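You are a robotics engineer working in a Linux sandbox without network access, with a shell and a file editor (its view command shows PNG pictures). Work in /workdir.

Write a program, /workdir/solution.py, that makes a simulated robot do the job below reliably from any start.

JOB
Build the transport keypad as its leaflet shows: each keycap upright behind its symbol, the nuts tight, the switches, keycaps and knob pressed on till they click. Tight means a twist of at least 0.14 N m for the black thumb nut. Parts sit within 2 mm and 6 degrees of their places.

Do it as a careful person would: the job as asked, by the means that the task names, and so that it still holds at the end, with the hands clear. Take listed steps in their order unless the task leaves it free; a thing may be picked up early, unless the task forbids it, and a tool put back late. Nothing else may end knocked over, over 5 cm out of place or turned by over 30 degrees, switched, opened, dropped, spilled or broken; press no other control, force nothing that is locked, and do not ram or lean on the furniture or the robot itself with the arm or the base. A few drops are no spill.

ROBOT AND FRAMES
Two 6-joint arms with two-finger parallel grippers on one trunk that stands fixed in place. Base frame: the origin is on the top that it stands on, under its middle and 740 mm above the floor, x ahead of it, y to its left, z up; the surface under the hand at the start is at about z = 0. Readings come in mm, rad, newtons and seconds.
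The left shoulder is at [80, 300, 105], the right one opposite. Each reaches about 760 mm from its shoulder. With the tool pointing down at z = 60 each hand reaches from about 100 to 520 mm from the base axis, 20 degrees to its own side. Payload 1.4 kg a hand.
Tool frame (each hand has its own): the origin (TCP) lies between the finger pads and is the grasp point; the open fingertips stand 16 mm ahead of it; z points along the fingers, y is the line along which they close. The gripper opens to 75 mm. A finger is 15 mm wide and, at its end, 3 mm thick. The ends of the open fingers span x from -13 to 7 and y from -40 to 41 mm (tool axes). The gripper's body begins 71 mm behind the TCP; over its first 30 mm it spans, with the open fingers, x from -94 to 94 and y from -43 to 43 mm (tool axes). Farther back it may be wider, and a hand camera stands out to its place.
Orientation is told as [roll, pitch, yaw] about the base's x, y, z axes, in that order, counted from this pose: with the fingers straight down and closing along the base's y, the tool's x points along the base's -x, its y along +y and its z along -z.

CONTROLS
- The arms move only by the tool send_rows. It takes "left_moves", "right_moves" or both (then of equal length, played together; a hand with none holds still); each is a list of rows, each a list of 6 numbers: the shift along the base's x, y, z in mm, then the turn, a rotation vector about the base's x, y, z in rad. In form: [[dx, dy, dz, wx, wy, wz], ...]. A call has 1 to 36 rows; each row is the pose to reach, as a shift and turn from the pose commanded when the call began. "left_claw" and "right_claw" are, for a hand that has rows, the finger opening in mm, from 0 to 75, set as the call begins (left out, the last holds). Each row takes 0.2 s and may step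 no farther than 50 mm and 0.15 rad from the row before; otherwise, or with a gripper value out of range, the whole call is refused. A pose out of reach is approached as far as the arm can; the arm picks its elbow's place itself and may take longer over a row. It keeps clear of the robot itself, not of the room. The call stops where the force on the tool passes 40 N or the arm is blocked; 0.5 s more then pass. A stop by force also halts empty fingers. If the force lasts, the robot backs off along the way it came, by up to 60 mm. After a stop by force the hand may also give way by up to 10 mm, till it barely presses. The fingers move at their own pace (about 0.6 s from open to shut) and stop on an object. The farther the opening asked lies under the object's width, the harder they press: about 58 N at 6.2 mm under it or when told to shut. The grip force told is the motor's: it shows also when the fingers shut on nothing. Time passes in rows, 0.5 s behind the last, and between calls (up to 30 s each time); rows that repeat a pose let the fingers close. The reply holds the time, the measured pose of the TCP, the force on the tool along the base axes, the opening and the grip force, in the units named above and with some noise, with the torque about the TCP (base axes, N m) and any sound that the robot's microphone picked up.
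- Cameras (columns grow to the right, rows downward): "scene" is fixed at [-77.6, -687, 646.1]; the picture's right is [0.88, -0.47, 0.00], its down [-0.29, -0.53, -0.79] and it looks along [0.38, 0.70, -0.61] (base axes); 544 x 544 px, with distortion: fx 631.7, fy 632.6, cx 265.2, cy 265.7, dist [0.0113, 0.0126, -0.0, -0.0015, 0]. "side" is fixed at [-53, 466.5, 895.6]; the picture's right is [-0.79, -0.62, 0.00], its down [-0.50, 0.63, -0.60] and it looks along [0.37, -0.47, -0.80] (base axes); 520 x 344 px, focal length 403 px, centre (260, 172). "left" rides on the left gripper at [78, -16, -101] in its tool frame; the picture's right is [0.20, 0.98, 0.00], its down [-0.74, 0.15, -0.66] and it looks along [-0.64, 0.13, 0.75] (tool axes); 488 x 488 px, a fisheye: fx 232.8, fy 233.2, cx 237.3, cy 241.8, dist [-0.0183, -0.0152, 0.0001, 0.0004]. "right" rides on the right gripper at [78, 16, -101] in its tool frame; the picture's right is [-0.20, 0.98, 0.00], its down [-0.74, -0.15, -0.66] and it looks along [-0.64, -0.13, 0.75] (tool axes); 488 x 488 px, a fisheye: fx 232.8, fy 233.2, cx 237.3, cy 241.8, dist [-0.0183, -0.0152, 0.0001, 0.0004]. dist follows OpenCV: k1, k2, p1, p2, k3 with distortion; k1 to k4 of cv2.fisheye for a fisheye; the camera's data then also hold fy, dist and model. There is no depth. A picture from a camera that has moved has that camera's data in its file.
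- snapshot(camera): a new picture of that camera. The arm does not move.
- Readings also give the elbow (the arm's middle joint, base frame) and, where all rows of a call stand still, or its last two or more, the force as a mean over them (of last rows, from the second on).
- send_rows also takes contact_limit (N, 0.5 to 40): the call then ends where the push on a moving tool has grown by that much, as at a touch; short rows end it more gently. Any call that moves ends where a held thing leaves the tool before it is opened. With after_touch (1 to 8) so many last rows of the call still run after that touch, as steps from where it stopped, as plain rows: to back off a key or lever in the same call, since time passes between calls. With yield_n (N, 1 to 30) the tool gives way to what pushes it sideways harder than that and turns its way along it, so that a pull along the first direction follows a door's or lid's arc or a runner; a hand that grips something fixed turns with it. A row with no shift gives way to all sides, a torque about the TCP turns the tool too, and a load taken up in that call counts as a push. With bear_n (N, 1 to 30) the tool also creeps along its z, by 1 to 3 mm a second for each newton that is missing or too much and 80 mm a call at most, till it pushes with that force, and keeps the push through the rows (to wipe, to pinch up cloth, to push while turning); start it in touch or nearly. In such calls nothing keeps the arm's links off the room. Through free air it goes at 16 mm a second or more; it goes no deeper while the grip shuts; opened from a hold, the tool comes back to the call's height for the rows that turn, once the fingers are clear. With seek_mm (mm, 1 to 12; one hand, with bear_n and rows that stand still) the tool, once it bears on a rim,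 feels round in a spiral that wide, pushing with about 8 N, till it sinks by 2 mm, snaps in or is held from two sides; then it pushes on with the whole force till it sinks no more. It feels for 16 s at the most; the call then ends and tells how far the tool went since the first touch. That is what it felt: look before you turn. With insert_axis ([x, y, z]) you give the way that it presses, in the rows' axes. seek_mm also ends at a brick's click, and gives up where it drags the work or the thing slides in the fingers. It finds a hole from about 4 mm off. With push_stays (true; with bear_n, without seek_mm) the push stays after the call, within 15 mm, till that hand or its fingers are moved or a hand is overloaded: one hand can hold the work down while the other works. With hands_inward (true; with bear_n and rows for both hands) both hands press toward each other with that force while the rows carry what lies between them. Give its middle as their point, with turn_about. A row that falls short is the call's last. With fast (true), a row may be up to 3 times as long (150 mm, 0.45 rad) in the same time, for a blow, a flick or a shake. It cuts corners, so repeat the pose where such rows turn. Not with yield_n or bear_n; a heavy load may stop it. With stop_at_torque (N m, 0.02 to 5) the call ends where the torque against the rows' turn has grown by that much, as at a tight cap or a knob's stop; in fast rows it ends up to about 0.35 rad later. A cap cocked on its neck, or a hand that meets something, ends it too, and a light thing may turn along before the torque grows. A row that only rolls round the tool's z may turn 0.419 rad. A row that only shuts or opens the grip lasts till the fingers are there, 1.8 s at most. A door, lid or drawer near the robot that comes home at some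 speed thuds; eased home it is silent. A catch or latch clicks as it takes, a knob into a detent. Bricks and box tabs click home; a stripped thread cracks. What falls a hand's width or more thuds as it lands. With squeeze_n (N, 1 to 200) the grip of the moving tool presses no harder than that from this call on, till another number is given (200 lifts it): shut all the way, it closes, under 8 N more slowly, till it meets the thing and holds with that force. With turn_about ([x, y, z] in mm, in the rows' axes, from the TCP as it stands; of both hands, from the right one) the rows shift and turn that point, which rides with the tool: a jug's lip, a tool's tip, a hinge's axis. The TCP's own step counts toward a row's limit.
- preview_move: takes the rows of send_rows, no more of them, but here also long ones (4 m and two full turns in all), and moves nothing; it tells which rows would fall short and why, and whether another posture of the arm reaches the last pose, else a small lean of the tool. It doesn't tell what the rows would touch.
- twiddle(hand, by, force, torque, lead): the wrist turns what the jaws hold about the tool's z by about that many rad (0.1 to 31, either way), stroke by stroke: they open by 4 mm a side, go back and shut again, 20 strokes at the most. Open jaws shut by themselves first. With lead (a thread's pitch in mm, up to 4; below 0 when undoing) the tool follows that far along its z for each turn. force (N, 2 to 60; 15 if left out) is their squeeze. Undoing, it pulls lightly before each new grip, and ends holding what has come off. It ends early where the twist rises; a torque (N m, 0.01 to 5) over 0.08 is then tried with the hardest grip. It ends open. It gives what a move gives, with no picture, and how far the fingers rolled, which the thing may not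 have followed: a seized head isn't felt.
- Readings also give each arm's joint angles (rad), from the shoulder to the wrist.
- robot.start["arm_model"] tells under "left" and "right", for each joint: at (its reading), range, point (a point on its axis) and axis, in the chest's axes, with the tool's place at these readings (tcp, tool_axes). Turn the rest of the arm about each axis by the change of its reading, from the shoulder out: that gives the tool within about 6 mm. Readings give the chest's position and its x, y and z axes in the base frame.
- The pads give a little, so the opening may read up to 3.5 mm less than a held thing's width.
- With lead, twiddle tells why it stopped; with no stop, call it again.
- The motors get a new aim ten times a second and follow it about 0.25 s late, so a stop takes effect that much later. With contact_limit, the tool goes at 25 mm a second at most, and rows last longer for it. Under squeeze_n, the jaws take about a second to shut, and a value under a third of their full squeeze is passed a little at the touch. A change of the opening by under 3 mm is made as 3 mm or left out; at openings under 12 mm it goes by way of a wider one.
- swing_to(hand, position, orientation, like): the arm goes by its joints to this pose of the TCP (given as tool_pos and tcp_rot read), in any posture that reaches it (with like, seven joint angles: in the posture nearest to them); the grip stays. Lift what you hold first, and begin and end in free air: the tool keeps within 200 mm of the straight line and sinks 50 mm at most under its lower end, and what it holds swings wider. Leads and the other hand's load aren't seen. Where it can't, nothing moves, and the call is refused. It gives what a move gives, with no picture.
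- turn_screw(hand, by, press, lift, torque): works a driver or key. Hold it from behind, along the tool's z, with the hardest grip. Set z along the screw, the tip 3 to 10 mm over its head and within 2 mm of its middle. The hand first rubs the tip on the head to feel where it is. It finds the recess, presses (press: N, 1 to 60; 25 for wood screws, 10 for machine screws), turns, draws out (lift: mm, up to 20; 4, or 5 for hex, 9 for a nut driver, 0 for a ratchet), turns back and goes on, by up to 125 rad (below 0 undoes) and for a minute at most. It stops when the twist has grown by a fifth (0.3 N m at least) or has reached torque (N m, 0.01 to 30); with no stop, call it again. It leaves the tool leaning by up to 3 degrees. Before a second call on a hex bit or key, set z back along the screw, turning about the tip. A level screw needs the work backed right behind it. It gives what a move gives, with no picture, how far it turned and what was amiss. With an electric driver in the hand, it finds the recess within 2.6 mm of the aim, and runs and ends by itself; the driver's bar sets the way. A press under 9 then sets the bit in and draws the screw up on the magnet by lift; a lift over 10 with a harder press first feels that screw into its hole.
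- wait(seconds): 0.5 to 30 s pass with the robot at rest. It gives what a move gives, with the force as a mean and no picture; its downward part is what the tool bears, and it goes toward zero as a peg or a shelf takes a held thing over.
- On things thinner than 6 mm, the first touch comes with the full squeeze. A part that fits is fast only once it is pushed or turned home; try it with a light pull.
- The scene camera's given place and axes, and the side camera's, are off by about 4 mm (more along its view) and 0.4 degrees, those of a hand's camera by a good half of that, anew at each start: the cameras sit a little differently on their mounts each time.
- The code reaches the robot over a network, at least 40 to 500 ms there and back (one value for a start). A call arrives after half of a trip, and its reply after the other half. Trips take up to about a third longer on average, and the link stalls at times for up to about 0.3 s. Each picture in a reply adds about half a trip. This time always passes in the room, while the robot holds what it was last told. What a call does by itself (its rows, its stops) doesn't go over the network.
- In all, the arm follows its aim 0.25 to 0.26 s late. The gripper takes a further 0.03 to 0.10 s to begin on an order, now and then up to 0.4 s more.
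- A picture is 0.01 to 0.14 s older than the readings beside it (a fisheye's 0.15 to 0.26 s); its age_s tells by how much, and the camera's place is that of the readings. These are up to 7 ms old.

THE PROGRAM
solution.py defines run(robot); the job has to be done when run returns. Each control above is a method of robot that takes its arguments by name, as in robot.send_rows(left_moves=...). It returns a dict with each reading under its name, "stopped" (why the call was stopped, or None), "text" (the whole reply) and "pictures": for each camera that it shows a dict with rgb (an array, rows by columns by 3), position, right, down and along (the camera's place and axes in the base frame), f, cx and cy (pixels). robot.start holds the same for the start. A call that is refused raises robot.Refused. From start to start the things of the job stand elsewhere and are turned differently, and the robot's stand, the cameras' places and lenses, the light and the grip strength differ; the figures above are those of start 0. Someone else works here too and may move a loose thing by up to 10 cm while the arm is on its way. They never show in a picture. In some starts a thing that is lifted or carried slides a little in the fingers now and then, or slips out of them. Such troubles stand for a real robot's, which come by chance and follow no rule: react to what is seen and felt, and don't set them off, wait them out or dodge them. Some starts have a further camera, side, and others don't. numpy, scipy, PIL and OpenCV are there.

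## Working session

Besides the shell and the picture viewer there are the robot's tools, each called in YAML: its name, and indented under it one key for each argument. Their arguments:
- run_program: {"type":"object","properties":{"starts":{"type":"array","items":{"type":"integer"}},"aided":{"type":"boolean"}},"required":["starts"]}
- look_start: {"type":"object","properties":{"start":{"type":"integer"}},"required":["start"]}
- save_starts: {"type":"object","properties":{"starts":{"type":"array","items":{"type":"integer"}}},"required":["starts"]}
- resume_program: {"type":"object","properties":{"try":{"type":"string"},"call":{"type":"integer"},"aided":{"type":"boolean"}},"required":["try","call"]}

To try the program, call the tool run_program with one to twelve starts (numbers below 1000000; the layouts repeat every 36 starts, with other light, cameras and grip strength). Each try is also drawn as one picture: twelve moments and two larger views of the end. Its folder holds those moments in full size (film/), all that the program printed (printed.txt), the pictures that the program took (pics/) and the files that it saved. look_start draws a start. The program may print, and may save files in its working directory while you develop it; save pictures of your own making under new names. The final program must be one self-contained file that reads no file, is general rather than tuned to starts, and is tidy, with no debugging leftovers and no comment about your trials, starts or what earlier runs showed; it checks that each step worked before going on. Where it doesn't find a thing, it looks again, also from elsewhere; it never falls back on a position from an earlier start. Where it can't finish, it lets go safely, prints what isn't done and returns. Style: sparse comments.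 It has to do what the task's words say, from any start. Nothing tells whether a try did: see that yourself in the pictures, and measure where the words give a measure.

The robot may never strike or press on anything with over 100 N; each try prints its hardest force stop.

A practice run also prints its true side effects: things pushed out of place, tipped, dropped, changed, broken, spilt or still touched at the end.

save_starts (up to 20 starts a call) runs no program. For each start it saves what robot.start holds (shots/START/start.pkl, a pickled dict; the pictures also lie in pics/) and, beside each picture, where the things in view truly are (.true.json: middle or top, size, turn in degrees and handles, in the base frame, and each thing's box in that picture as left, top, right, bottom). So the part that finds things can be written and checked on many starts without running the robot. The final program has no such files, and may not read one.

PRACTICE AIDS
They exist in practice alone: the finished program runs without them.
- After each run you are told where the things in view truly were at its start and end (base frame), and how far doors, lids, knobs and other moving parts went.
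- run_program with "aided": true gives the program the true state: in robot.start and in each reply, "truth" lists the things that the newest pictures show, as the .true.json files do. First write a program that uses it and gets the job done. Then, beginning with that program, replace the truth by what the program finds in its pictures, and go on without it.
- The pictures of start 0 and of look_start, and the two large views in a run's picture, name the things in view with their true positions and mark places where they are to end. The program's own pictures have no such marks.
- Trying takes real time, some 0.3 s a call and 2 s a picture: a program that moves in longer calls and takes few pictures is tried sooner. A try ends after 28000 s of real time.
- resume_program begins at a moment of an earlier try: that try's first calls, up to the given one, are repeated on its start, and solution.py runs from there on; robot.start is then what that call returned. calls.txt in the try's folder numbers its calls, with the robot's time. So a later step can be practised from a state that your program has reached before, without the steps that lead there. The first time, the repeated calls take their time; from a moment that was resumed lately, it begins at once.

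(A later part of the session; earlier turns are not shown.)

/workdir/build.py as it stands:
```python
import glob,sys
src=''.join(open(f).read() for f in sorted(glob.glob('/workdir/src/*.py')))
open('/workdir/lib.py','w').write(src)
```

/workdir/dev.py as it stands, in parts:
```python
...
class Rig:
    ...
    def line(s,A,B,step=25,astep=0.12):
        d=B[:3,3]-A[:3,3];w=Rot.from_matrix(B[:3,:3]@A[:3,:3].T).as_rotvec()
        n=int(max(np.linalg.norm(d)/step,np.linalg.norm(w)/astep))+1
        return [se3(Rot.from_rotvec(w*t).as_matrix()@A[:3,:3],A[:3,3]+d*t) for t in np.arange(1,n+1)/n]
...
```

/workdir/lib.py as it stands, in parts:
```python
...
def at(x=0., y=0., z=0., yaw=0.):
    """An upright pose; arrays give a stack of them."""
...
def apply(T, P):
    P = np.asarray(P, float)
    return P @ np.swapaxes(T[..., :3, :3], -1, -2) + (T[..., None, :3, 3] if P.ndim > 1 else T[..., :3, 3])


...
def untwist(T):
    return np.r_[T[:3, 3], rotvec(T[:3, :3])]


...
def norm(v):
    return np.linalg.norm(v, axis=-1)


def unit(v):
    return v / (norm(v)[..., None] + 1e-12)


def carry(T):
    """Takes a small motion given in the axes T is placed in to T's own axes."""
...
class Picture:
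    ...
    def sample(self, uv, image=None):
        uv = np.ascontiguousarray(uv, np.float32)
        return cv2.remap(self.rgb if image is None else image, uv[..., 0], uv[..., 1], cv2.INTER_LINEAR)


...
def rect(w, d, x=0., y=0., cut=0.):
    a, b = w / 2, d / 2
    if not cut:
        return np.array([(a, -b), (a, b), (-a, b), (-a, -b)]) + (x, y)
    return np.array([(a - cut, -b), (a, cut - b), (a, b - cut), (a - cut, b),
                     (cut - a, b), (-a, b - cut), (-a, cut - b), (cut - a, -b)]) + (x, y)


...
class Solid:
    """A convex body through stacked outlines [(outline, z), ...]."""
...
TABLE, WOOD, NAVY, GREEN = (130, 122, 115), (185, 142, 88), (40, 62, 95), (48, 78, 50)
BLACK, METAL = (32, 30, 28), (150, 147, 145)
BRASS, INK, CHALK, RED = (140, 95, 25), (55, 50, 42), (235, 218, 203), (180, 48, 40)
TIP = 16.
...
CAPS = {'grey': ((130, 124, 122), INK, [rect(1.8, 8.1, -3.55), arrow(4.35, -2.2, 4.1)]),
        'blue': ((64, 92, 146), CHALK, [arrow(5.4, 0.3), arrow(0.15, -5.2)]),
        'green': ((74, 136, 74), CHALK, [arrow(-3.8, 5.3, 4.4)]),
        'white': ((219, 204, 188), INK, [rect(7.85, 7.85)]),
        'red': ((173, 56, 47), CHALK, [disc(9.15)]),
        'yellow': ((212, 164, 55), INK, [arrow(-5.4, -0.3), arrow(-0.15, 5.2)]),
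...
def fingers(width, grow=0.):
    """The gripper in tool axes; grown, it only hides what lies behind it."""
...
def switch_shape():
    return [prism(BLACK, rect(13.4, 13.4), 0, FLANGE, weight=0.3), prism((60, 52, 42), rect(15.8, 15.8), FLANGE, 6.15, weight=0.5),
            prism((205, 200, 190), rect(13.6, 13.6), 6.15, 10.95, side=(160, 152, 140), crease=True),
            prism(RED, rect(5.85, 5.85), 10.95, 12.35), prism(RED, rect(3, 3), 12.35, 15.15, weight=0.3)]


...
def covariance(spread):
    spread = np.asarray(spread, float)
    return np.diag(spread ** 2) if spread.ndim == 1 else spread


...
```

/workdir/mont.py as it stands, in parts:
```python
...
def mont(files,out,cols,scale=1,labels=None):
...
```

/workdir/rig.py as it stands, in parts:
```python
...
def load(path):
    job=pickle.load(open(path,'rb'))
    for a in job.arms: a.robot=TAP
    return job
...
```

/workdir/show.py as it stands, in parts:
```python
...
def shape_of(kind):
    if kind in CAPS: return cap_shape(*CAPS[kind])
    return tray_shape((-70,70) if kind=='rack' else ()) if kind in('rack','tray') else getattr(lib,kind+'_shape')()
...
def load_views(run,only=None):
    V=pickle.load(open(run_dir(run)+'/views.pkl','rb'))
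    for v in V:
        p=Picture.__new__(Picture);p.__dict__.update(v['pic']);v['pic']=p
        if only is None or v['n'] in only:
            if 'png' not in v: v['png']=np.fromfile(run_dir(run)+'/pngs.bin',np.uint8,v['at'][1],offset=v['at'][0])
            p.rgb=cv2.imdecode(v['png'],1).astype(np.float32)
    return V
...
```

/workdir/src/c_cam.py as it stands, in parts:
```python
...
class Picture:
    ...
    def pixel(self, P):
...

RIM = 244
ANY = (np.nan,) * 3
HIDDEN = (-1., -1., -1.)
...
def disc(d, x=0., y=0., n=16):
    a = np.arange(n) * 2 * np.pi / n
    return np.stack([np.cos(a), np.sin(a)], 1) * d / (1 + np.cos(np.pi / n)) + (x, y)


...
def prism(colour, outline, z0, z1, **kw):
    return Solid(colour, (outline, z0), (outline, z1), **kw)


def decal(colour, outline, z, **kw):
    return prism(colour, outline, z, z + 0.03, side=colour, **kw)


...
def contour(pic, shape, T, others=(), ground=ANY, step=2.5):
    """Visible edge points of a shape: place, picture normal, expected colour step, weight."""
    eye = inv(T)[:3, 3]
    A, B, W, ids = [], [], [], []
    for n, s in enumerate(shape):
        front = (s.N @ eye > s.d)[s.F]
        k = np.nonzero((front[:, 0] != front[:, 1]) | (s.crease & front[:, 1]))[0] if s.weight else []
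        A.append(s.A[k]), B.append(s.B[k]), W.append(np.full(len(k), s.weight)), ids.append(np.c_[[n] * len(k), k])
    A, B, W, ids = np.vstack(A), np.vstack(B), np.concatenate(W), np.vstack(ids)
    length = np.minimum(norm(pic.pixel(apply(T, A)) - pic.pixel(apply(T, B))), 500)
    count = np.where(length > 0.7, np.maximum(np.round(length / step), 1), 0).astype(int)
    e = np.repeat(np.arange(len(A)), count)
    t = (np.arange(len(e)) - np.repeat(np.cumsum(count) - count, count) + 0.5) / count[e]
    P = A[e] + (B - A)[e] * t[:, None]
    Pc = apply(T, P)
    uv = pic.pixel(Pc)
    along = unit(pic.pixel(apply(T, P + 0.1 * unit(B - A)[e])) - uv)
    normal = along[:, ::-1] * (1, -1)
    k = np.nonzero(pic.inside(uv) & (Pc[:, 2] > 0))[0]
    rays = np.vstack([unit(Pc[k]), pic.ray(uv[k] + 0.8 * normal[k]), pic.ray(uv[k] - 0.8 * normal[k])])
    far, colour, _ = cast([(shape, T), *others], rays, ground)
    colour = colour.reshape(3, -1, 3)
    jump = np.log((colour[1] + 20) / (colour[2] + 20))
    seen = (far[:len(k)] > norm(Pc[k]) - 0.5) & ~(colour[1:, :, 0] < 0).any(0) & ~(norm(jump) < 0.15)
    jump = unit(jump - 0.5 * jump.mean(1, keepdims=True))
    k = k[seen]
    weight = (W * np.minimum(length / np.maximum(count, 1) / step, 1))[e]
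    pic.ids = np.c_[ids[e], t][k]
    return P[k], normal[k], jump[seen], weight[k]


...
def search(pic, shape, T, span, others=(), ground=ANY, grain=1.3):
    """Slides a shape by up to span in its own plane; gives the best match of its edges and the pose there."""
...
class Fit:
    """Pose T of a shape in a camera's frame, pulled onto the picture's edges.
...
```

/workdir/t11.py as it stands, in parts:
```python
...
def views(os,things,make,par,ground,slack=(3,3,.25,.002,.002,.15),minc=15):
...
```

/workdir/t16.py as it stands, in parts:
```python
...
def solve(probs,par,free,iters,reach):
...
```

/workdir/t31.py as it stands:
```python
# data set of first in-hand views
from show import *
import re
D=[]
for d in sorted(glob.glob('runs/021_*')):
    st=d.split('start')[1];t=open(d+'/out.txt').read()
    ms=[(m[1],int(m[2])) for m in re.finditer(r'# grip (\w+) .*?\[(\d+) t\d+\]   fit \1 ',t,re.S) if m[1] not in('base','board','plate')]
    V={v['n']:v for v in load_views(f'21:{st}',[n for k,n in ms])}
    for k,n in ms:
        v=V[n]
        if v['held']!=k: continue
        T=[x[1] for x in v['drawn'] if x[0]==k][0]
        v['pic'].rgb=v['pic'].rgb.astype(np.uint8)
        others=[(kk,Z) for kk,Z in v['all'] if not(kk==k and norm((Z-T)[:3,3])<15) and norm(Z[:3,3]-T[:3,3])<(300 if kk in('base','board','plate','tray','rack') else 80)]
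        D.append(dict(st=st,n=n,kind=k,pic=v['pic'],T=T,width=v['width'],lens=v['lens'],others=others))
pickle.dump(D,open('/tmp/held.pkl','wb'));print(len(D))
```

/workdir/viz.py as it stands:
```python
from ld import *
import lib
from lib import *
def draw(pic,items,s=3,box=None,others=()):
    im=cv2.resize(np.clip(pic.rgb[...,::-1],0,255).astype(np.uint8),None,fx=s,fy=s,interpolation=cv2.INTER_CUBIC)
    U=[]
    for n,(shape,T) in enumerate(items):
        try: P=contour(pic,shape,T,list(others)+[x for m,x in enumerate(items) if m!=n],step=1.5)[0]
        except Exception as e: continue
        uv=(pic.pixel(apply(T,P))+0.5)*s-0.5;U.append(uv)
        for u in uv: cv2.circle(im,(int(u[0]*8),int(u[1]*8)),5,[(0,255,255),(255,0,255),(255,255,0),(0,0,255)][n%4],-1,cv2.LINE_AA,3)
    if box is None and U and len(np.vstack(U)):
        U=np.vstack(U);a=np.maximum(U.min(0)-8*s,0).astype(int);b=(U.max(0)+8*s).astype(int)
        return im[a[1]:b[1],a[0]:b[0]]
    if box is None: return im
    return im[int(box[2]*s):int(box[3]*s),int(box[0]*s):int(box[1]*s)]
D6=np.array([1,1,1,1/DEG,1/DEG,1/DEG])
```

```bash
cd /workdir; python3 - <<'E'
import re
s=open('src/c_cam.py').read()
s=s.replace("""    A, B, W, ids = [], [], [], []
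""","""    A, B, W, ids, fold = [], [], [], [], []
""").replace("""ids.append(np.c_[[n] * len(k), k])
""","""ids.append(np.c_[[n] * len(k), k])
        fold.append(front[k].all(1))
""").replace("""    jump = np.log((colour[1] + 20) / (colour[2] + 20))
""","""    jump = np.log((colour[1] + 20) / (colour[2] + 20))
    if FOLD:
        jump[np.concatenate(fold)[e][k]] = np.nan
""").replace("RIM = 244","RIM = 244\nFOLD = False")
open('src/c_cam.py','w').write(s)
E
python3 build.py; cat > t32.py <<'E'
from show import *
np.set_printoptions(precision=2,suppress=True,linewidth=200)
D=pickle.load(open('/tmp/held.pkl','rb'))
c=lambda d:disc(d,n=24)
KN=[prism(ANY, c(30),0,15.7,weight=.3), decal(ANY, c(30.8),15.8)]
def fit(pic,sh,Z,S,others,span):
    start=search(pic,sh,Z,span,others,TABLE)[1]
    f=Fit(pic,sh,Z,S,others,TABLE,(3,2,2),start);f.step=untwist(inv(Z)@f.T);f.surprise=f.step@np.linalg.solve(S,f.step);return f
def test(kinds,shape,label,tilt=.05):
    R=[]
    for d in D:
        if d['kind'] not in kinds: continue
        pic=d['pic'];pic.rgb=pic.rgb.astype(np.float32);sh=shape(d['kind'])
        others=[(fingers(d['width'],1.2),inv(d['lens']))]+[(shape_of(k),Z) for k,Z in d['others']]
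        Tt=d['lens']@d['T']   # part in tool
        A=carry(at(z=2-TIP)@Tt);S0=A@covariance((.4,.15,.35,.005,.01,.005))@A.T+covariance((.15,.15,.3,.025,.025,.025))
        play=A@covariance((.8,.03,1.2,0,tilt,0))@A.T
        f0=fit(pic,sh,d['T'],S0,others,4)
        # rival fits started well off
        riv=[]
        for dx,dz in((4,0),(-4,0),(0,4),(0,-4),(7,0),(-7,0),(3,4),(-3,4)):
            Z=inv(d['lens'])@at(dx,0,dz)@Tt
            f=Fit(pic,sh,Z,S0+play,others,TABLE,(3,2,2))
            px=norm(pic.pixel(apply(f.T,(0,0,10)))-pic.pixel(apply(f0.T,(0,0,10))))
            if px>3: riv.append(f.count)
        R.append((f0.score,f0.count,max(riv,default=0)/max(f0.count,1),*(A.T@A@np.linalg.solve(A.T@A,A.T@f0.step))[:0],*((d['lens']@f0.T)-Tt)[:3,3]))
        pic.rgb=pic.rgb.astype(np.uint8);pic.__dict__.pop('gradient',0)
    R=np.array(R)
    print(label.ljust(14),len(R),'score',np.percentile(R[:,0],[0,10,50]),'n',np.percentile(R[:,1],[0,50]),'rival',np.percentile(R[:,2],[50,90,100]),'d',R[:,3:].mean(0),R[:,3:].std(0),flush=True)
    return R
if __name__=='__main__':
  for fold in(False,True):
    lib.FOLD=fold
    test(['switch'],shape_of,f'switch {fold}')
    test(CAPS,shape_of,f'caps {fold}')
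  test(['nut'],shape_of,'nut');test(['knob'],shape_of,'knob');test(['knob'],lambda k:KN,'knob new')
E
time python3 t32.py
```

```text
switch False   80 score [0.32 0.38 0.49] n [14.59 23.69] rival [0.88 1.09 1.36] d [-0.12  0.01 -0.13] [0.46 0.02 0.34]
caps False     75 score [0.3  0.55 0.73] n [15.79 37.94] rival [0.56 0.81 1.6 ] d [ 0.01 -0.02 -0.02] [0.19 0.02 0.15]
switch True    80 score [0.36 0.42 0.5 ] n [17.69 22.31] rival [0.92 1.09 1.29] d [-0.86 -0.02 -0.72] [0.37 0.02 0.31]
caps True      75 score [0.3  0.68 0.84] n [15.73 44.8 ] rival [0.53 0.69 1.81] d [-0.01 -0.02 -0.01] [0.21 0.02 0.19]
nut            24 score [0.75 0.77 0.85] n [22.75 26.39] rival [0.31 0.39 0.52] d [ 0.01 -0.02 -0.03] [0.03 0.02 0.02]
knob           10 score [0.32 0.39 0.59] n [11.59 22.47] rival [0.69 1.18 1.49] d [-0.   -0.02 -0.06] [0.23 0.06 0.17]
knob new       10 score [0.59 0.59 0.64] n [29.41 32.49] rival [0.62 0.82 0.83] d [-0.07  0.01 -0.01] [0.17 0.07 0.18]
real	0m53.349s
user	0m53.025s
sys	0m0.508s
```

```bash
cd /workdir; cat > t33.py <<'E'
from t32 import *
ims=[];lab=[]
kind=sys.argv[1]
L=[d for d in D if d['kind']==kind or kind=='cap' and d['kind'] in CAPS]
for d in L[::max(len(L)//12,1)][:12]:
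    pic=d['pic'];pic.rgb=np.clip(pic.rgb.astype(np.float32)*1.5,0,255)
    u=pic.pixel(apply(d['T'],(0,0,8))).astype(int)
    ims.append(draw(pic,[(shape_of(d['kind']),d['T'])] if len(ims)%2 else [],6,(u[0]-25,u[0]+25,u[1]-27,u[1]+27),[(fingers(d['width'],1.2),inv(d['lens']))]));lab.append(d['st'])
mont(ims,'v/a.png',4,labels=lab)
E
python3 t33.py switch
```

```text
(no output)
```

View /workdir/v/a.png

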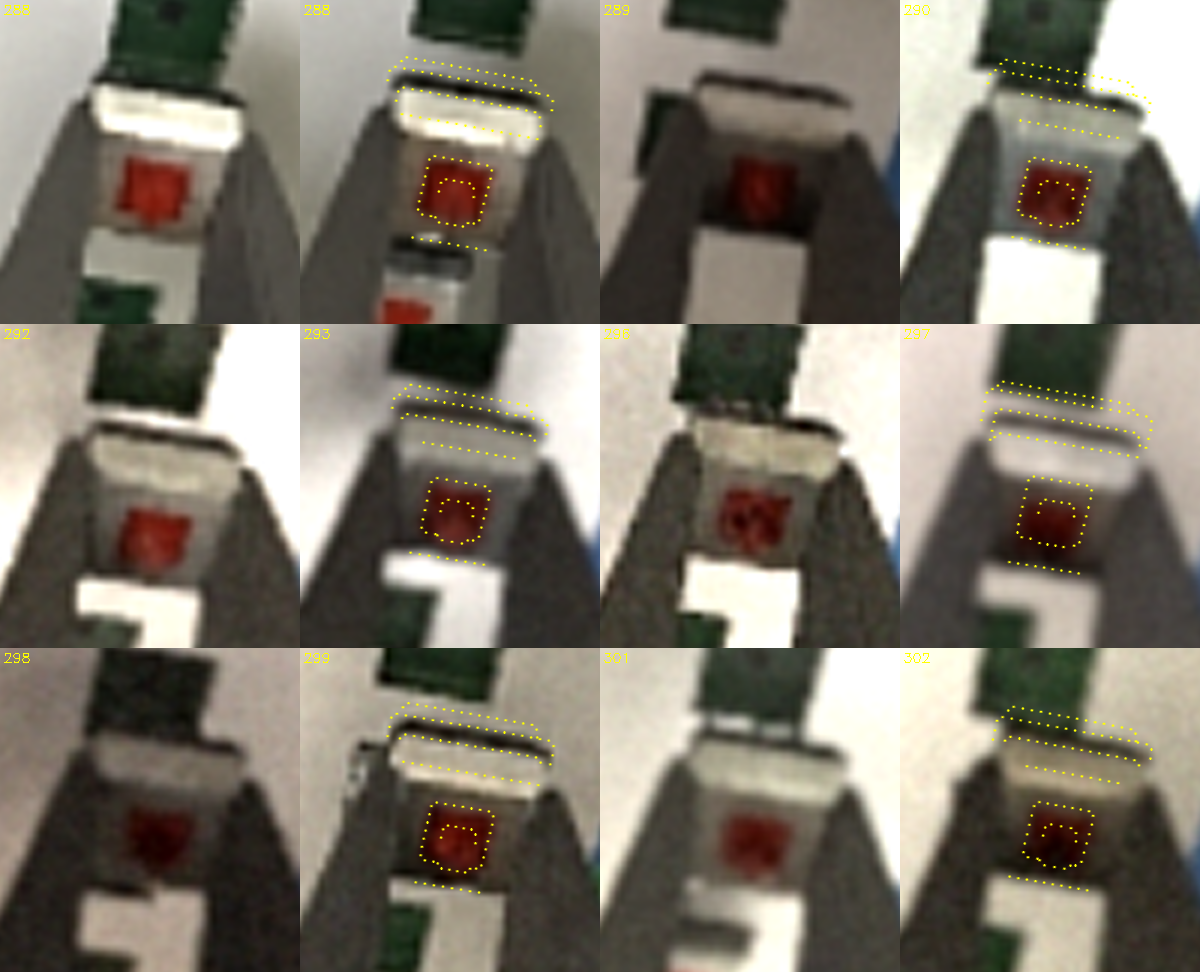

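```bash
cd /workdir; cat > t34.py <<'E'
# data set of all views with a switch fit: loose / held / seated
from show import *
import re
D=[]
for d in sorted(glob.glob('runs/021_*')):
    st=d.split('start')[1]
    if st=='296': continue
    V=pickle.load(open(d+'/views.pkl','rb'));ns=[v['n'] for v in V if any(x[0]=='switch' for x in v['drawn'])]
    for v in load_views(f'21:{st}',ns):
        if v['n'] not in ns: continue
        v['pic'].rgb=v['pic'].rgb.astype(np.uint8);seen=[]
        for k,T,s,c in v['drawn']:
            if k!='switch' or any(norm((T-Z)[:3,3])<12 for Z in seen): continue
            seen.append(T);z=(v['C']@T)[2,3]
            others=[(kk,Z) for kk,Z in v['all'] if not(kk==k and norm((Z-T)[:3,3])<15) and norm(Z[:3,3]-T[:3,3])<(300 if kk in('base','board','plate','tray','rack') else 60)]
            ph='held' if v['held']=='switch' and norm(T[:3,3])<150 and z>35 else 'seat' if z>17 else 'loose'
            u=v['pic'].pixel(T[:3,3])
            D.append(dict(st=st,n=v['n'],kind=k,pic=v['pic'],T=T,width=v['width'],lens=v['lens'],others=others,ph=ph,score=s,far=norm(T[:3,3])))
pickle.dump(D,open('/tmp/sw.pkl','wb'));print(len(D))
import collections
print(collections.Counter((d['ph'],int(d['far']//20*20)) for d in D))
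E
python3 t34.py; cat > t35.py <<'E'
from show import *
D=pickle.load(open('/tmp/sw.pkl','rb'))
G={}
for d in D:
    if d['score']<0.4: continue
    best=None
    for k in range(4):
        T=d['T']@at(yaw=k*np.pi/2);e=unit(inv(T)[:3,3]-(0,0,8))
        if best is None or e[0]>best[0][0]: best=e,T
    e,T=best
    if abs(e[1])>0.2: continue
    ang=np.arctan2(e[0],e[2]);key=(d['ph'],int(round(ang/DEG/10))*10)
    s,y=np.meshgrid(np.linspace(14,-14,281),np.linspace(-12,12,241),indexing='ij')
    P=np.stack([s*np.cos(ang),y,8-s*np.sin(ang)],-1)
    im=d['pic'].sample(d['pic'].pixel(apply(T,P))).astype(float)
    G.setdefault(key,[]).append((im/im.mean()*110,ang/DEG))
ims=[];lab=[]
for k in sorted(G):
    if len(G[k])<2: continue
    a=np.mean([g[1] for g in G[k]]);im=np.mean([g[0] for g in G[k]],0).clip(0,255).astype(np.uint8)[...,::-1].copy()
    for x,z in((6.7,0),(7.9,4.45),(7.9,6.15),(6.8,6.15),(6.8,10.95),(2.9,10.95),(-2.9,12.35),(-1.5,15.15),(-6.8,10.95)):
        s=x*np.cos(a*DEG)-(z-8)*np.sin(a*DEG);r=int(round((14-s)*10));cv2.line(im,(0,r),(40,r),(0,255,255))
    ims.append(im);lab.append('%s %.0f n%d'%(k[0],a,len(G[k])))
mont(ims,'v/a.png',5,labels=lab)
E
python3 t35.py; grep -h -A0 '"switch\|key switch' -r shots/0/*.true.json | head -3; python3 -c "
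import json,glob
for f in glob.glob('/workdir/shots/*/**/*.true.json',recursive=True)[:1]:
    for t in json.load(open(f)): print(t)" | cut -c1-200 | head -30
```

```text
487
Counter({('loose', 160): 125, ('loose', 180): 106, ('loose', 140): 81, ('held', 140): 60, ('seat', 160): 48, ('seat', 140): 34, ('held', 120): 17, ('loose', 200): 15, ('held', 40): 1})
time_s
thingsgrep: shots/0/*.true.json: No such file or directory
```

View /workdir/v/a.png

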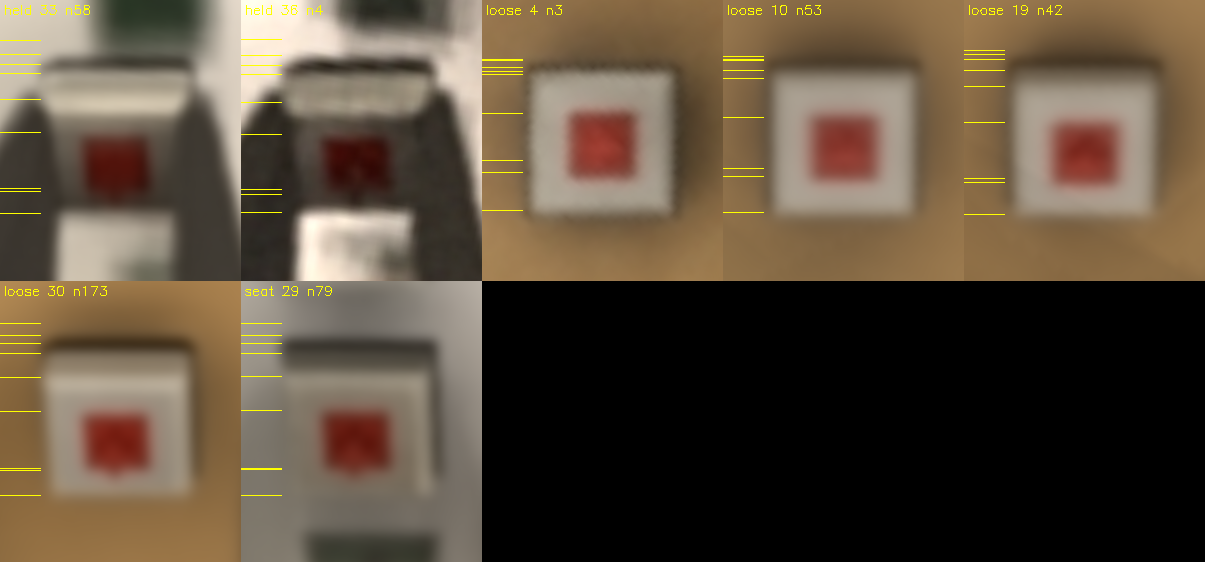

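```bash
cd /workdir; cat > t36.py <<'E'
from t32 import *
import t32
def sw(w=13.9,z1=10,c=1.4,side=(230,220,200),fw=.5,red=6.1,zr=12.5,zf=5,stem=.3):
    return [Solid(BLACK,(rect(8.5,8.5),0),(rect(13.4,13.4),zf),weight=0),prism((60,52,42),rect(15.7,15.7),zf,6.15,weight=fw),
      Solid((200,194,178),(rect(w,w),6.15),(rect(w,w),z1),(rect(w-2*c,w-2*c),z1+c),side=side,crease=True),
      prism(RED,rect(red,red),z1+c,zr),prism(RED,rect(3,3),zr,15.15,weight=stem)]
S=pickle.load(open('/tmp/sw.pkl','rb'))
def ground(sh,label):
    R={}
    for d in S[::3]:
        if d['ph']=='held': continue
        pic=d['pic'];pic.rgb=pic.rgb.astype(np.float32)
        others=[(fingers(d['width'],1.2),inv(d['lens']))]+[(shape_of(k),Z) for k,Z in d['others']]
        f=Fit(pic,sh,d['T'],(1.5,1.5,.2,.01,.01,.05),others,TABLE,(3,2,2));e=unit(inv(d['T'])[:2,3])
        R.setdefault(d['ph'],[]).append((f.score,f.count,untwist(inv(d['T'])@f.T)[:2]@e))
        pic.rgb=pic.rgb.astype(np.uint8)
    print('   ',*['%s score %s n %.0f d %.2f sd %.2f |'%(k,np.percentile(np.array(r)[:,0],[0,10,50]),*np.mean(r,0)[1:],np.std(r,0)[2]) for k,r in R.items()])
if __name__=='__main__':
  for label,sh in dict(old=switch_shape(),new=sw(),f1=sw(fw=1),nostem=sw(stem=0,fw=1),anyside=sw(side=ANY,fw=1)).items():
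    test(['switch'],lambda k:sh,label);ground(sh,label)
E
time python3 t36.py
```

```text
old            80 score [0.32 0.38 0.49] n [14.59 23.69] rival [0.88 1.09 1.36] d [-0.12  0.01 -0.13] [0.46 0.02 0.34]
    loose score [0.57 0.69 0.79] n 57 d -0.00 sd 0.03 | seat score [0.37 0.49 0.59] n 44 d 0.01 sd 0.07 |
new            80 score [0.32 0.58 0.65] n [13.82 32.81] rival [0.6  0.71 2.08] d [-0.39 -0.01 -0.34] [0.55 0.02 0.44]
    loose score [0.45 0.53 0.63] n 50 d -0.23 sd 0.16 | seat score [0.22 0.38 0.5 ] n 43 d -0.23 sd 0.15 |
f1             80 score [0.52 0.58 0.66] n [25.66 38.08] rival [0.56 0.68 0.84] d [-0.35 -0.01 -0.32] [0.58 0.03 0.46]
    loose score [0.42 0.52 0.63] n 58 d -0.14 sd 0.16 | seat score [0.22 0.4  0.54] n 51 d -0.19 sd 0.16 |
nostem         80 score [0.53 0.6  0.68] n [25.23 37.98] rival [0.56 0.68 0.86] d [-0.35 -0.01 -0.32] [0.58 0.03 0.45]
    loose score [0.43 0.52 0.64] n 58 d -0.15 sd 0.16 | seat score [0.22 0.41 0.54] n 50 d -0.19 sd 0.16 |
anyside        80 score [0.26 0.53 0.68] n [15.59 38.22] rival [0.71 0.9  2.33] d [-0.27 -0.   -0.27] [0.67 0.03 0.52]
    loose score [0.41 0.56 0.65] n 60 d -0.14 sd 0.17 | seat score [0.47 0.5  0.58] n 57 d -0.04 sd 0.39 |
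real	1m12.807s
user	1m11.277s
sys	0m1.599s
```

```bash
cd /workdir; cat > t37.py <<'E'
from t36 import *
def sw2(w=13.8,z1=10.1,c=1.35,fw=1,red=6.0,zr=12.5,zf=5,stem=.3,w1=1,w2=.5,side=(160,152,140),ch=(235,225,205)):
    return [Solid(BLACK,(rect(8.5,8.5),0),(rect(13.4,13.4),zf),weight=0),prism((60,52,42),rect(15.7,15.7),zf,6.15,weight=fw),
      prism(ch,rect(w,w),6.15,z1,side=side,crease=True,weight=w1),
      Solid((200,194,178),(rect(w,w),z1),(rect(w-2*c,w-2*c),z1+c),side=ch,crease=True,weight=w2),
      prism(RED,rect(red,red),z1+c,zr),prism(RED,rect(3,3),zr,15.15,weight=stem)]
if __name__=='__main__':
  for label,sh in dict(a=sw2(),b=sw2(w1=.6,w2=.6),c=sw2(w1=.6,w2=.6,fw=.6)).items():
    test(['switch'],lambda k:sh,label);ground(sh,label)
E
time python3 t37.py
```

```text
a              80 score [0.4  0.48 0.56] n [22.72 37.41] rival [0.77 0.99 1.35] d [-0.32 -0.01 -0.3 ] [0.61 0.02 0.46]
    loose score [0.54 0.63 0.73] n 80 d -0.15 sd 0.14 | seat score [0.39 0.5  0.61] n 69 d -0.08 sd 0.35 |
b              80 score [0.4  0.47 0.56] n [20.64 33.58] rival [0.75 0.95 1.24] d [-0.31 -0.01 -0.3 ] [0.61 0.03 0.47]
    loose score [0.5  0.6  0.71] n 68 d -0.12 sd 0.16 | seat score [0.39 0.52 0.62] n 61 d -0.08 sd 0.35 |
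c              80 score [0.38 0.44 0.54] n [19.59 28.52] rival [0.82 1.03 1.33] d [-0.25 -0.01 -0.24] [0.61 0.02 0.46]
    loose score [0.54 0.62 0.71] n 62 d -0.18 sd 0.16 | seat score [0.39 0.5  0.61] n 55 d -0.09 sd 0.36 |
real	0m42.371s
user	0m41.556s
sys	0m0.952s
```

```bash
cd /workdir; cat > ins.py <<'E'
import re,glob,sys,numpy as np,collections
np.set_printoptions(precision=2,suppress=True,linewidth=200)
R=collections.defaultdict(list)
for f in [f for r in sys.argv[1:] for f in glob.glob(f'runs/{r}_*/out.txt')]:
    for m in re.finditer(r'# in (\w+) (\d+) \[(.*?)\]',open(f).read()):
        k=m[1] if m[1] in('board','plate','nut','switch','knob') else 'cap'
        R[k].append([int(m[2]),*map(float,m[3].split())])
for k,r in R.items():
    r=np.array(r);print(k.ljust(7),np.bincount(r[:,0].astype(int)),r[:,1:].mean(0),r[:,1:].std(0))
E
python3 ins.py 021; grep -n 'knob\|!!' runs/021_start288/out.txt | sed -n '8,60p' | cut -c1-170
```

```text
board   [12] [-0.26  0.15  0.24 -0.01 -0.06 -0.  ] [0.45 0.36 0.41 0.15 0.11 0.07]
plate   [12] [ 0.01 -0.1   0.1   0.05 -0.09 -0.01] [0.39 0.35 0.39 0.17 0.14 0.07]
nut     [21  3] [ 0.01 -0.06 -4.66 -0.04 -0.19  0.01] [0.24 0.16 0.66 0.32 0.21 0.06]
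switch  [63 12  3  1] [ 0.43  0.07  0.89  0.03  0.07 -0.  ] [0.63 0.38 0.43 0.27 0.28 0.17]
cap     [72  0  1] [-0.07 -0.03  1.63  0.02  0.06  0.02] [0.43 0.38 0.54 0.46 0.38 0.32]
knob    [8 1] [-0.14  0.13  0.96 -0.04  0.06  0.03] [0.7  0.2  1.03 0.64 0.42 0.32]
56:[18 t32] # spot 487 -377 knob -0.07
57:[18 t32] # spot 417 -429 knob -0.00
58:[18 t32] # spot 487 -329 knob -0.05
97:[25 t49] # spot 494 310 knob -0.05
100:[25 t49] # spot 290 400 knob -0.05
112:[27 t59] # spot 430 135 knob -0.04
113:[27 t59] # spot 484 311 knob -0.20
118:[27 t59] # spot 342 143 knob -0.10
119:[27 t59] # spot 268 143 knob -0.15
137:[29 t69] # spot 201 147 knob -0.24
138:[29 t69] # spot 345 145 knob -0.28
139:[29 t69] # spot 271 135 knob -0.05
141:[29 t69] # spot 191 285 knob -0.09
143:[29 t69] # spot 227 137 knob 0.01
144:[29 t69] # spot 349 319 knob -0.36
1262:[758 t1248] == fit_on knob cpu95
1263:[758 t1248] == pick right knob ((18), (0)) cpu95
1267:[760 t1256] # unlike knob [0.27]
1268:[760 t1256]   fit knob 0.41 19 s2 [ 0.58  0.85  1.49 -0.11  0.67 -0.29] sd [0.35 0.37 0.36] 0.01s
1269:[760 t1256]   fit knob 0.42 20 s0 [ 0.85  0.32  0.21  0.06  0.06 -0.4 ] sd [2.03 2.03 0.36] 0.02s
1270:[760 t1256]   fit knob 0.42 20 s0 [ 0.86  0.28  0.12  0.08  0.02 -0.69] sd [8.01 8.01 0.36] 0.02s
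1271:[760 t1256] !! the knob is not where it was; trying again
1273:[761 t1257] == find knob cpu96
1277:[763 t1260] # spot 410 -353 knob 0.18
1278:[763 t1260]   fit knob 0.91 43 s0 [-0.07  0.27  1.52  0.1   0.14 -0.69] sd [10.13 10.1   0.41] 0.01s
1279:[763 t1260] == fit_on knob cpu96
1280:[763 t1260] == pick right knob ((18), (0)) cpu96
1284:[765 t1262] # unlike knob [0.32]
1285:[765 t1262]   fit knob 0.47 23 s3 [0.82 0.76 1.81 0.19 0.6  0.  ] sd [0.39 0.41 0.35] 0.02s
1288:[767 t1265]   fit knob 0.41 21 s1 [ 0.42  0.71  1.09 -0.26  0.54  0.2 ] sd [0.28 0.31 0.31] 0.02s
1289:[767 t1265]   fit knob 0.42 21 s0 [ 0.75  0.79  0.85 -0.12  0.1   0.14] sd [2.02 2.02 0.31] 0.02s
1290:[767 t1265]   fit knob 0.43 22 s0 [ 0.79  0.8   0.85 -0.11  0.14  1.47] sd [8.01 8.01 0.31] 0.02s
1295:[771 t1270] # grip knob 0.20 [ 0.44  0.3   0.84 -0.09  0.09  0.03]
1300:[773 t1275]   fit knob 0.28 9 s1 [ 0.01 -0.28  0.29  0.82  0.02  0.  ] sd [0.17 0.46 0.48] 0.02s
1301:[773 t1275]   fit knob 0.28 9 s0 [ 0.   -0.05  0.59  1.13 -0.08 -0.01] sd [0.18 0.99 1.29] 0.02s
1302:[773 t1275]   fit knob 0.53 16 s7 [ 0.39  4.08 -7.24 -3.37  0.92 -0.02] sd [0.21 3.54 4.82] 0.02s
1307:[775 t1278]   fit knob 0.58 19 s2 [0.23 0.22 0.08 0.05 0.83 0.  ] sd [0.19 1.73 2.21] 0.02s
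1320:[787 t1289] # lowered knob 0.33 [-0.52 -0.89] [0. 0.] False
1339:[805 t1308] # lowered knob -3.48 [-0.56 -0.73] [0. 0.] False
1358:[823 t1326] # lowered knob -7.08 [-0.41 -0.65] [0.3 0. ] False
1369:[831 t1338]   fit knob 0.39 14 s17 [ 0.45  4.91  7.63  7.43  0.01 -0.06] sd [0.18 1.34 1.79] 0.03s
1370:[831 t1338]   fit knob 0.36 11 s2 [-0.02  0.68  1.04  5.29 -0.09  0.  ] sd [0.18 1.6  2.15] 0.03s
1371:[831 t1338]   fit knob 0.67 21 s7 [ 0.19  9.34  5.19 22.7   0.24 -0.04] sd [0.22 3.75 5.12] 0.03s
1386:[845 t1352] # lowered knob -3.04 [0.25 0.18] [0.3 0. ] False
1406:[864 t1373] # lowered knob -5.53 [-0.89 -0.58] [-0.6  0.3] False
1428:[885 t1396] # lowered knob -5.49 [-0.38 -0.38] [-0.6  0.3] False
1441:[893 t1408]   fit knob 0.36 13 s10 [ 0.2   2.24  5.35 -0.08 -0.3  -0.01] sd [0.21 1.67 1.71] 0.03s
1442:[893 t1408]   fit knob 0.35 13 s4 [ 0.12  0.85  4.39 -0.11 -0.11  0.  ] sd [0.21 1.88 2.09] 0.03s
1443:[893 t1408]   fit knob 0.38 14 s2 [ 0.12  4.06  6.73  1.26 -0.12  0.01] sd [0.24 3.88 5.1 ] 0.03s
1450:[895 t1410]   fit knob 0.34 12 s10 [ 0.21  2.54  5.56  0.44 -0.33 -0.01] sd [0.21 1.68 1.73] 0.02s
1451:[895 t1410]   fit knob 0.33 12 s4 [ 0.11  1.22  4.65  0.15 -0.31 -0.  ] sd [0.21 1.89 2.11] 0.02s
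1452:[895 t1410]   fit knob 0.35 13 s1 [ 0.02  2.86  5.86  0.63 -0.3   0.  ] sd [0.24 3.89 5.1 ] 0.03s
1463:[905 t1420] # lowered knob -5.87 [-0.76 -0.13] [-0.6  0.6] False
```

```bash
cd /workdir; sed -n '1308,1345p' runs/021_start288/out.txt | cut -c1-150; grep -n '!!\|==\|lowered\|heard' runs/021_start288/out.txt | sed -n '/^14[0-9][0-9]/,$p' | cut -c1-150 | head -30; grep -h -o 'heard.*\|sound.*' runs/021_*/out.txt | sed 's/[0-9.]\+/N/g' | sort | uniq -c | sort -rn | head
```

```text
[776 t1279] r 1  [299.   -9.2  71.1] y-14.7 t3.4 F [2.4 3.  1.1] Tz -0.02 w 30.90 39.40
[777 t1280] r 1  [299.2  -9.7  71.3] y-14.9 t3.6 F [2.8 2.2 0. ] Tz -0.03 w 30.90 39.00
[778 t1281] r 1  [298.5  -9.7  71.5] y-14.8 t3.7 F [-0.9 -0.4 -2.3] Tz 0.02 w 30.90 38.90
[779 t1282] r 1  [300.2  -8.9  71.1] y-14.8 t3.4 F [ 1.5 -0.2 -0.3] Tz 0.01 w 30.90 38.90
[780 t1283] r 1  [300.3  -8.6  72. ] y-14.7 t3.4 F [-0.8 -0.4 -1.5] Tz 0.02 w 30.90 39.00
[781 t1284] r 1  [300.5  -8.4  72.1] y-14.7 t3.3 F [ 0.2  0.4 -0.4] Tz 0.02 w 30.90 39.50
[782 t1284] r 1  [300.3  -8.2  71.8] y-15.2 t3.3 F [ 1.6  1.1 -0.6] Tz 0.03 w 30.90 39.40
[783 t1285] r 1  [299.4  -9.7  69. ] y-15.0 t3.5 F [-2.5 -2.4 -0.8] Tz -0.01 w 30.90 39.10
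[784 t1286] r 1  [299.8  -8.8  67.5] y-14.9 t3.4 F [ 1.1  0.2 -1. ] Tz -0.01 w 30.90 39.40
[785 t1287] r 1  [299.2  -9.5  63.8] y-14.9 t3.5 F [-0.4 -0.5 -0.2] Tz -0.05 w 30.90 39.30
[786 t1288] r 1  [300.   -8.4  61.5] y-14.9 t3.3 F [ 0.5 -0.1 -0.7] Tz -0.01 w 30.90 39.20
[787 t1289] r 1  [300.3  -8.2  60.2] y-14.9 t3.2 F [3.  1.3 4.3] Tz 0.06 w 30.90 39.50
[787 t1289] # lowered knob 0.33 [-0.52 -0.89] [0. 0.] False
[788 t1291] r 5  [300.9  -9.2  58.6] y-14.9 t2.6 F [ 0.6 -0.3 11. ] Tz 0.00 w 30.90 38.40
[789 t1292] r 4  [301.2  -9.5  57.9] y-14.8 t2.4 F [ 0.5  0.5 16.6] Tz 0.01 w 30.90 39.40
[790 t1294] r 4  [303.7 -10.5  53.9] y-14.7 t1.6 F [-2.2 -0.4 19.9] Tz 0.01 w 30.90 32.60
[791 t1295] r 5  [302.7  -9.8  57. ] y-14.6 t1.8 F [-2.  -2.  -0.7] Tz -0.01 w 30.90 33.20
[792 t1296] r 1  [301.7 -10.8  58.5] y-14.7 t1.9 F [-0.3 -0.7 -0.9] Tz -0.03 w 30.90 32.70
[793 t1297] r 1  [300.6  -8.8  72.5] y-14.5 t2.7 F [-1.  -0.3 -0.8] Tz -0.02 w 30.90 32.70
[794 t1298] r 1  [299.9  -8.1  73.1] y-14.6 t3.1 F [3.4 2.4 0.8] Tz 0.02 w 30.90 32.80
[795 t1299] r 1  [299.   -8.8  72.1] y-14.7 t3.3 F [0.3 1.1 0.9] Tz 0.01 w 30.90 33.40
[796 t1300] r 1  [298.9  -8.9  72.1] y-14.7 t3.3 F [0.5 1.7 0. ] Tz 0.02 w 30.90 33.20
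[797 t1301] r 1  [299.1  -8.6  72.3] y-14.9 t3.4 F [ 0.   1.1 -0.9] Tz -0.01 w 30.90 32.60
[798 t1302] r 1  [299.8  -9.2  72.1] y-15.0 t3.5 F [ 0.5 -0.2  0.3] Tz 0.00 w 30.90 33.60
[799 t1302] r 1  [299.7  -9.2  70.7] y-15.1 t3.4 F [2.3 2.  1.4] Tz -0.03 w 30.90 32.70
[800 t1303] r 1  [300.   -8.3  68.6] y-14.8 t3.5 F [-3.1 -1.9 -2.1] Tz -0.01 w 30.90 32.40
[801 t1304] r 1  [299.6  -9.2  66.2] y-14.9 t3.5 F [1.  1.  0.4] Tz 0.02 w 30.90 33.10
[802 t1305] r 1  [299.4  -9.5  63.3] y-14.9 t3.4 F [ 1.   0.2 -0.3] Tz 0.01 w 30.90 32.90
[803 t1306] r 1  [299.9  -8.7  61.5] y-14.9 t3.3 F [ 1.2  0.7 -0.7] Tz -0.02 w 30.90 33.00
[804 t1307] r 1  [300.6  -8.2  57.1] y-14.9 t3.3 F [-0.5  0.1  0.3] Tz 0.01 w 30.90 32.90
[805 t1308] r 1  [300.3  -8.4  56.4] y-14.9 t3.3 F [0.5 0.3 3.1] Tz 0.00 w 30.90 33.00
[805 t1308] # lowered knob -3.48 [-0.56 -0.73] [0. 0.] False
[806 t1310] r 5  [301.2  -9.3  55.1] y-14.9 t3.0 F [-1.1 -0.5  8.3] Tz 0.02 w 30.90 32.50
[807 t1311] r 4  [301.4 -10.   50.8] y-15.1 t3.0 F [-1.3 -0.6 14.8] Tz -0.01 w 30.90 32.30
[808 t1313] r 4  [300.7  -9.   53.5] y-15.2 t3.3 F [3.3 2.4 0.9] Tz -0.05 w 30.90 32.80
[809 t1314] r 1  [300.1  -9.1  55.2] y-15.0 t3.5 F [-0.3 -0.1 -1.1] Tz 0.01 w 30.90 32.60
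[810 t1315] r 1  [299.1  -9.9  71.8] y-15.0 t3.3 F [-3.9 -3.2 -2. ] Tz -0.04 w 30.90 32.30
[811 t1316] r 1  [298.6  -8.9  72. ] y-14.9 t3.5 F [ 0.5 -0.3 -0.6] Tz 0.02 w 30.90 33.00
1406:[864 t1373] # lowered knob -5.53 [-0.89 -0.58] [-0.6  0.3] False
1428:[885 t1396] # lowered knob -5.49 [-0.38 -0.38] [-0.6  0.3] False
1463:[905 t1420] # lowered knob -5.87 [-0.76 -0.13] [-0.6  0.6] False
1484:[925 t1442] # lowered knob -9.32 [ 1.   -0.51] [ 0.9 -0.3] False
1505:[945 t1463] # lowered knob -9.16 [-0.88  1.15] [-0.6  0.6] False
1512:[951 t1473] !! the knob does not go on; trying again
1514:[952 t1474] == set_down right [ 409.84 -353.32    8.      0.      0.     -0.92] cpu101
1528:[961 t1485] !! the place is not free; trying again
1530:[962 t1486] == set_down right [ 409.84 -353.32    8.      0.      0.     -0.92] cpu101
1545:[972 t1495] !! the place is not free; trying again
1547:[973 t1496] == set_down right [ 409.84 -353.32    8.      0.      0.     -0.92] cpu101
1562:[983 t1505] !! the place is not free; trying again
1564:[984 t1506] == set_down right [ 409.84 -353.32    8.      0.      0.     -0.92] cpu102
1578:[993 t1514] !! the place is not free; trying again
1580:[994 t1515] == set_down right [ 409.84 -353.32    8.      0.      0.     -0.92] cpu102
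1594:[1003 t1524] !! the place is not free; trying again
1596:[1004 t1524] == set_down right [ 409.84 -353.32    8.      0.      0.     -0.92] cpu102
1610:[1013 t1533] !! the place is not free; trying again
1613:[1014 t1534] == set_down right [ 409.84 -353.32    8.      0.      0.     -0.92] cpu102
    161 heard: snap
```

```bash
cd /workdir; cat > t38.py <<'E'
from t32 import *
lib.FOLD=True
R=test(CAPS,shape_of,'caps');L=[d for d in D if d['kind'] in CAPS]
ims=[];lab=[]
for i in np.argsort(-R[:,2])[:8]:
    d=L[i];pic=d['pic'];pic.rgb=np.clip(pic.rgb.astype(np.float32)*1.5,0,255)
    u=pic.pixel(apply(d['T'],(0,0,6))).astype(int)
    ims.append(draw(pic,[(shape_of(d['kind']),d['T'])],5,(u[0]-30,u[0]+30,u[1]-30,u[1]+30),[(fingers(d['width'],1.2),inv(d['lens']))]));lab.append('%s:%d %.2f r%.2f'%(d['st'],d['n'],R[i,0],R[i,2]))
mont(ims,'v/a.png',4,labels=lab)
E
python3 t38.py
```

```text
caps           75 score [0.3  0.68 0.84] n [15.73 44.8 ] rival [0.53 0.69 1.81] d [-0.01 -0.02 -0.01] [0.21 0.02 0.19]
```

View /workdir/v/a.png

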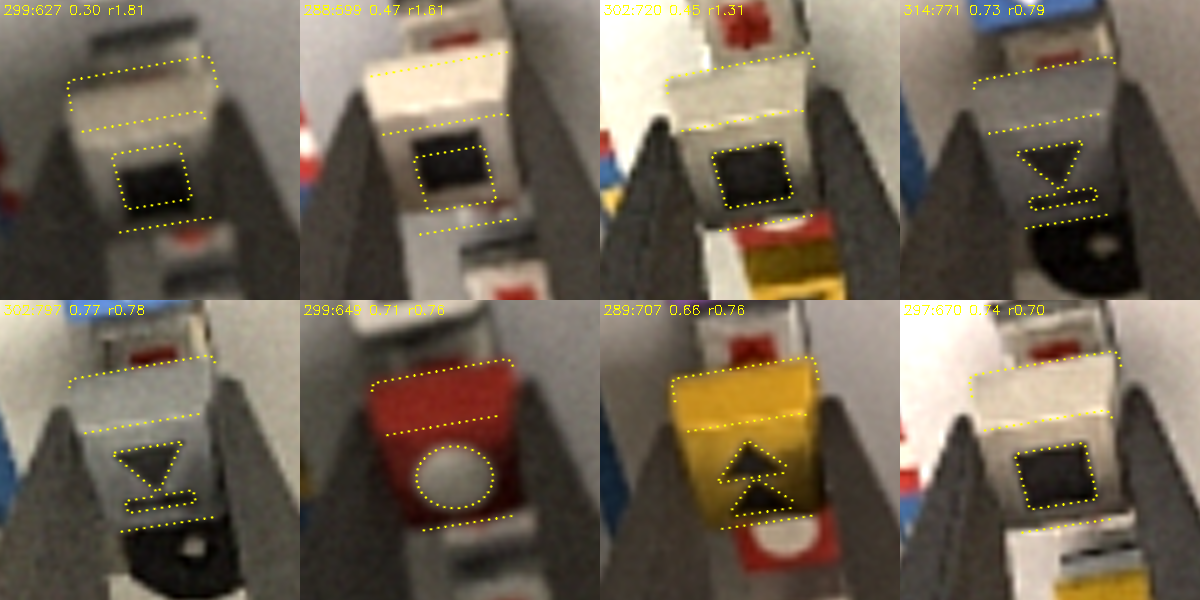

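```bash
cd /workdir; python3 - <<'E'
s=open('src/c_cam.py').read()
s=s.replace("""    A, B, W, ids, fold = [], [], [], [], []
""","""    A, B, W, ids = [], [], [], []
""").replace("""        fold.append(front[k].all(1))
""","").replace("""    if FOLD:
        jump[np.concatenate(fold)[e][k]] = np.nan
""","").replace("\nFOLD = False","")
open('src/c_cam.py','w').write(s)
s=open('t31.py').read()
s=s.replace("        v['pic'].rgb=v['pic'].rgb.astype","        T=min([Z for kk,Z in v['all'] if kk==k],key=lambda Z:norm((Z-T)[:3,3]))\n        v['pic'].rgb=v['pic'].rgb.astype")
open('t31.py','w').write(s)
E
python3 build.py; python3 t31.py; cat > t39.py <<'E'
from t36 import *
import copy
def shade(shape,k=.55):
    shape=copy.deepcopy(shape)
    for s in shape: s.colours=s.colours[-1]*np.where(s.N[:,2:]>0.9,k,1)
    return shape
def sw3(w=13.8,z1=10.2,c=1.3,fw=.8,red=6.0,zr=12.5,zf=5):
    top=(205,200,188)
    return [Solid(BLACK,(rect(8.5,8.5),0),(rect(13.4,13.4),zf),weight=0),prism((60,52,42),rect(15.7,15.7),zf,6.15,weight=fw),
      prism(top,rect(w,w),6.15,z1,side=(160,152,140),crease=True),
      Solid(top,(rect(w,w),z1),(rect(w-2*c,w-2*c),z1+c),side=top,crease=True),
      prism(RED,rect(red,red),z1+c,zr),prism(RED,rect(3,3),zr,15.15,weight=.3)]
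if __name__=='__main__':
    test(['switch'],shape_of,'old');ground(switch_shape(),'')
    for label,sh in dict(a=sw3(),b=sw3(z1=10.6,c=1.1,fw=.5)).items():
        test(['switch'],lambda k:shade(sh),label);ground(sh,label)
    test(CAPS,shape_of,'caps');test(CAPS,lambda k:shade(shape_of(k)),'caps shade');test(CAPS,lambda k:shade(shape_of(k),.7),'caps shade .7')
    test(['nut'],lambda k:shade(shape_of(k)),'nut');test(['knob'],lambda k:KN,'knob')
E
time python3 t39.py
```

```text
189
old            80 score [0.3  0.33 0.45] n [13.55 20.7 ] rival [0.91 1.2  1.42] d [0.38 0.03 0.18] [0.57 0.03 0.37]
    loose score [0.57 0.69 0.79] n 57 d -0.00 sd 0.03 | seat score [0.37 0.49 0.59] n 44 d 0.01 sd 0.07 |
a              80 score [0.52 0.68 0.81] n [27.14 42.64] rival [0.47 0.64 0.77] d [-0.13  0.02 -0.28] [0.25 0.03 0.21]
    loose score [0.54 0.7  0.81] n 90 d -0.17 sd 0.15 | seat score [0.42 0.49 0.61] n 73 d -0.06 sd 0.36 |
b              80 score [0.56 0.68 0.84] n [27.64 41.82] rival [0.46 0.6  0.69] d [-0.03  0.02 -0.17] [0.24 0.02 0.21]
    loose score [0.54 0.72 0.84] n 87 d -0.06 sd 0.10 | seat score [0.42 0.48 0.6 ] n 68 d 0.07 sd 0.38 |
caps           75 score [0.2  0.51 0.71] n [ 9.77 36.95] rival [0.58 0.82 1.92] d [-0.09 -0.05 -0.2 ] [0.31 0.06 0.26]
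caps shade     75 score [0.69 0.75 0.86] n [32.12 45.34] rival [0.46 0.59 0.74] d [-0.09 -0.05 -0.19] [0.25 0.05 0.23]
caps shade .7  75 score [0.69 0.76 0.86] n [29.91 45.35] rival [0.46 0.58 0.78] d [-0.09 -0.05 -0.19] [0.25 0.06 0.23]
nut            24 score [0.74 0.75 0.82] n [22.12 25.53] rival [0.32 0.4  0.56] d [-0.24 -0.04 -0.37] [0.31 0.05 0.26]
knob           10 score [0.61 0.64 0.67] n [31.66 34.31] rival [0.61 0.71 0.76] d [-0.33 -0.01 -0.31] [0.16 0.05 0.22]
real	1m23.902s
user	1m22.801s
sys	0m1.240s
```

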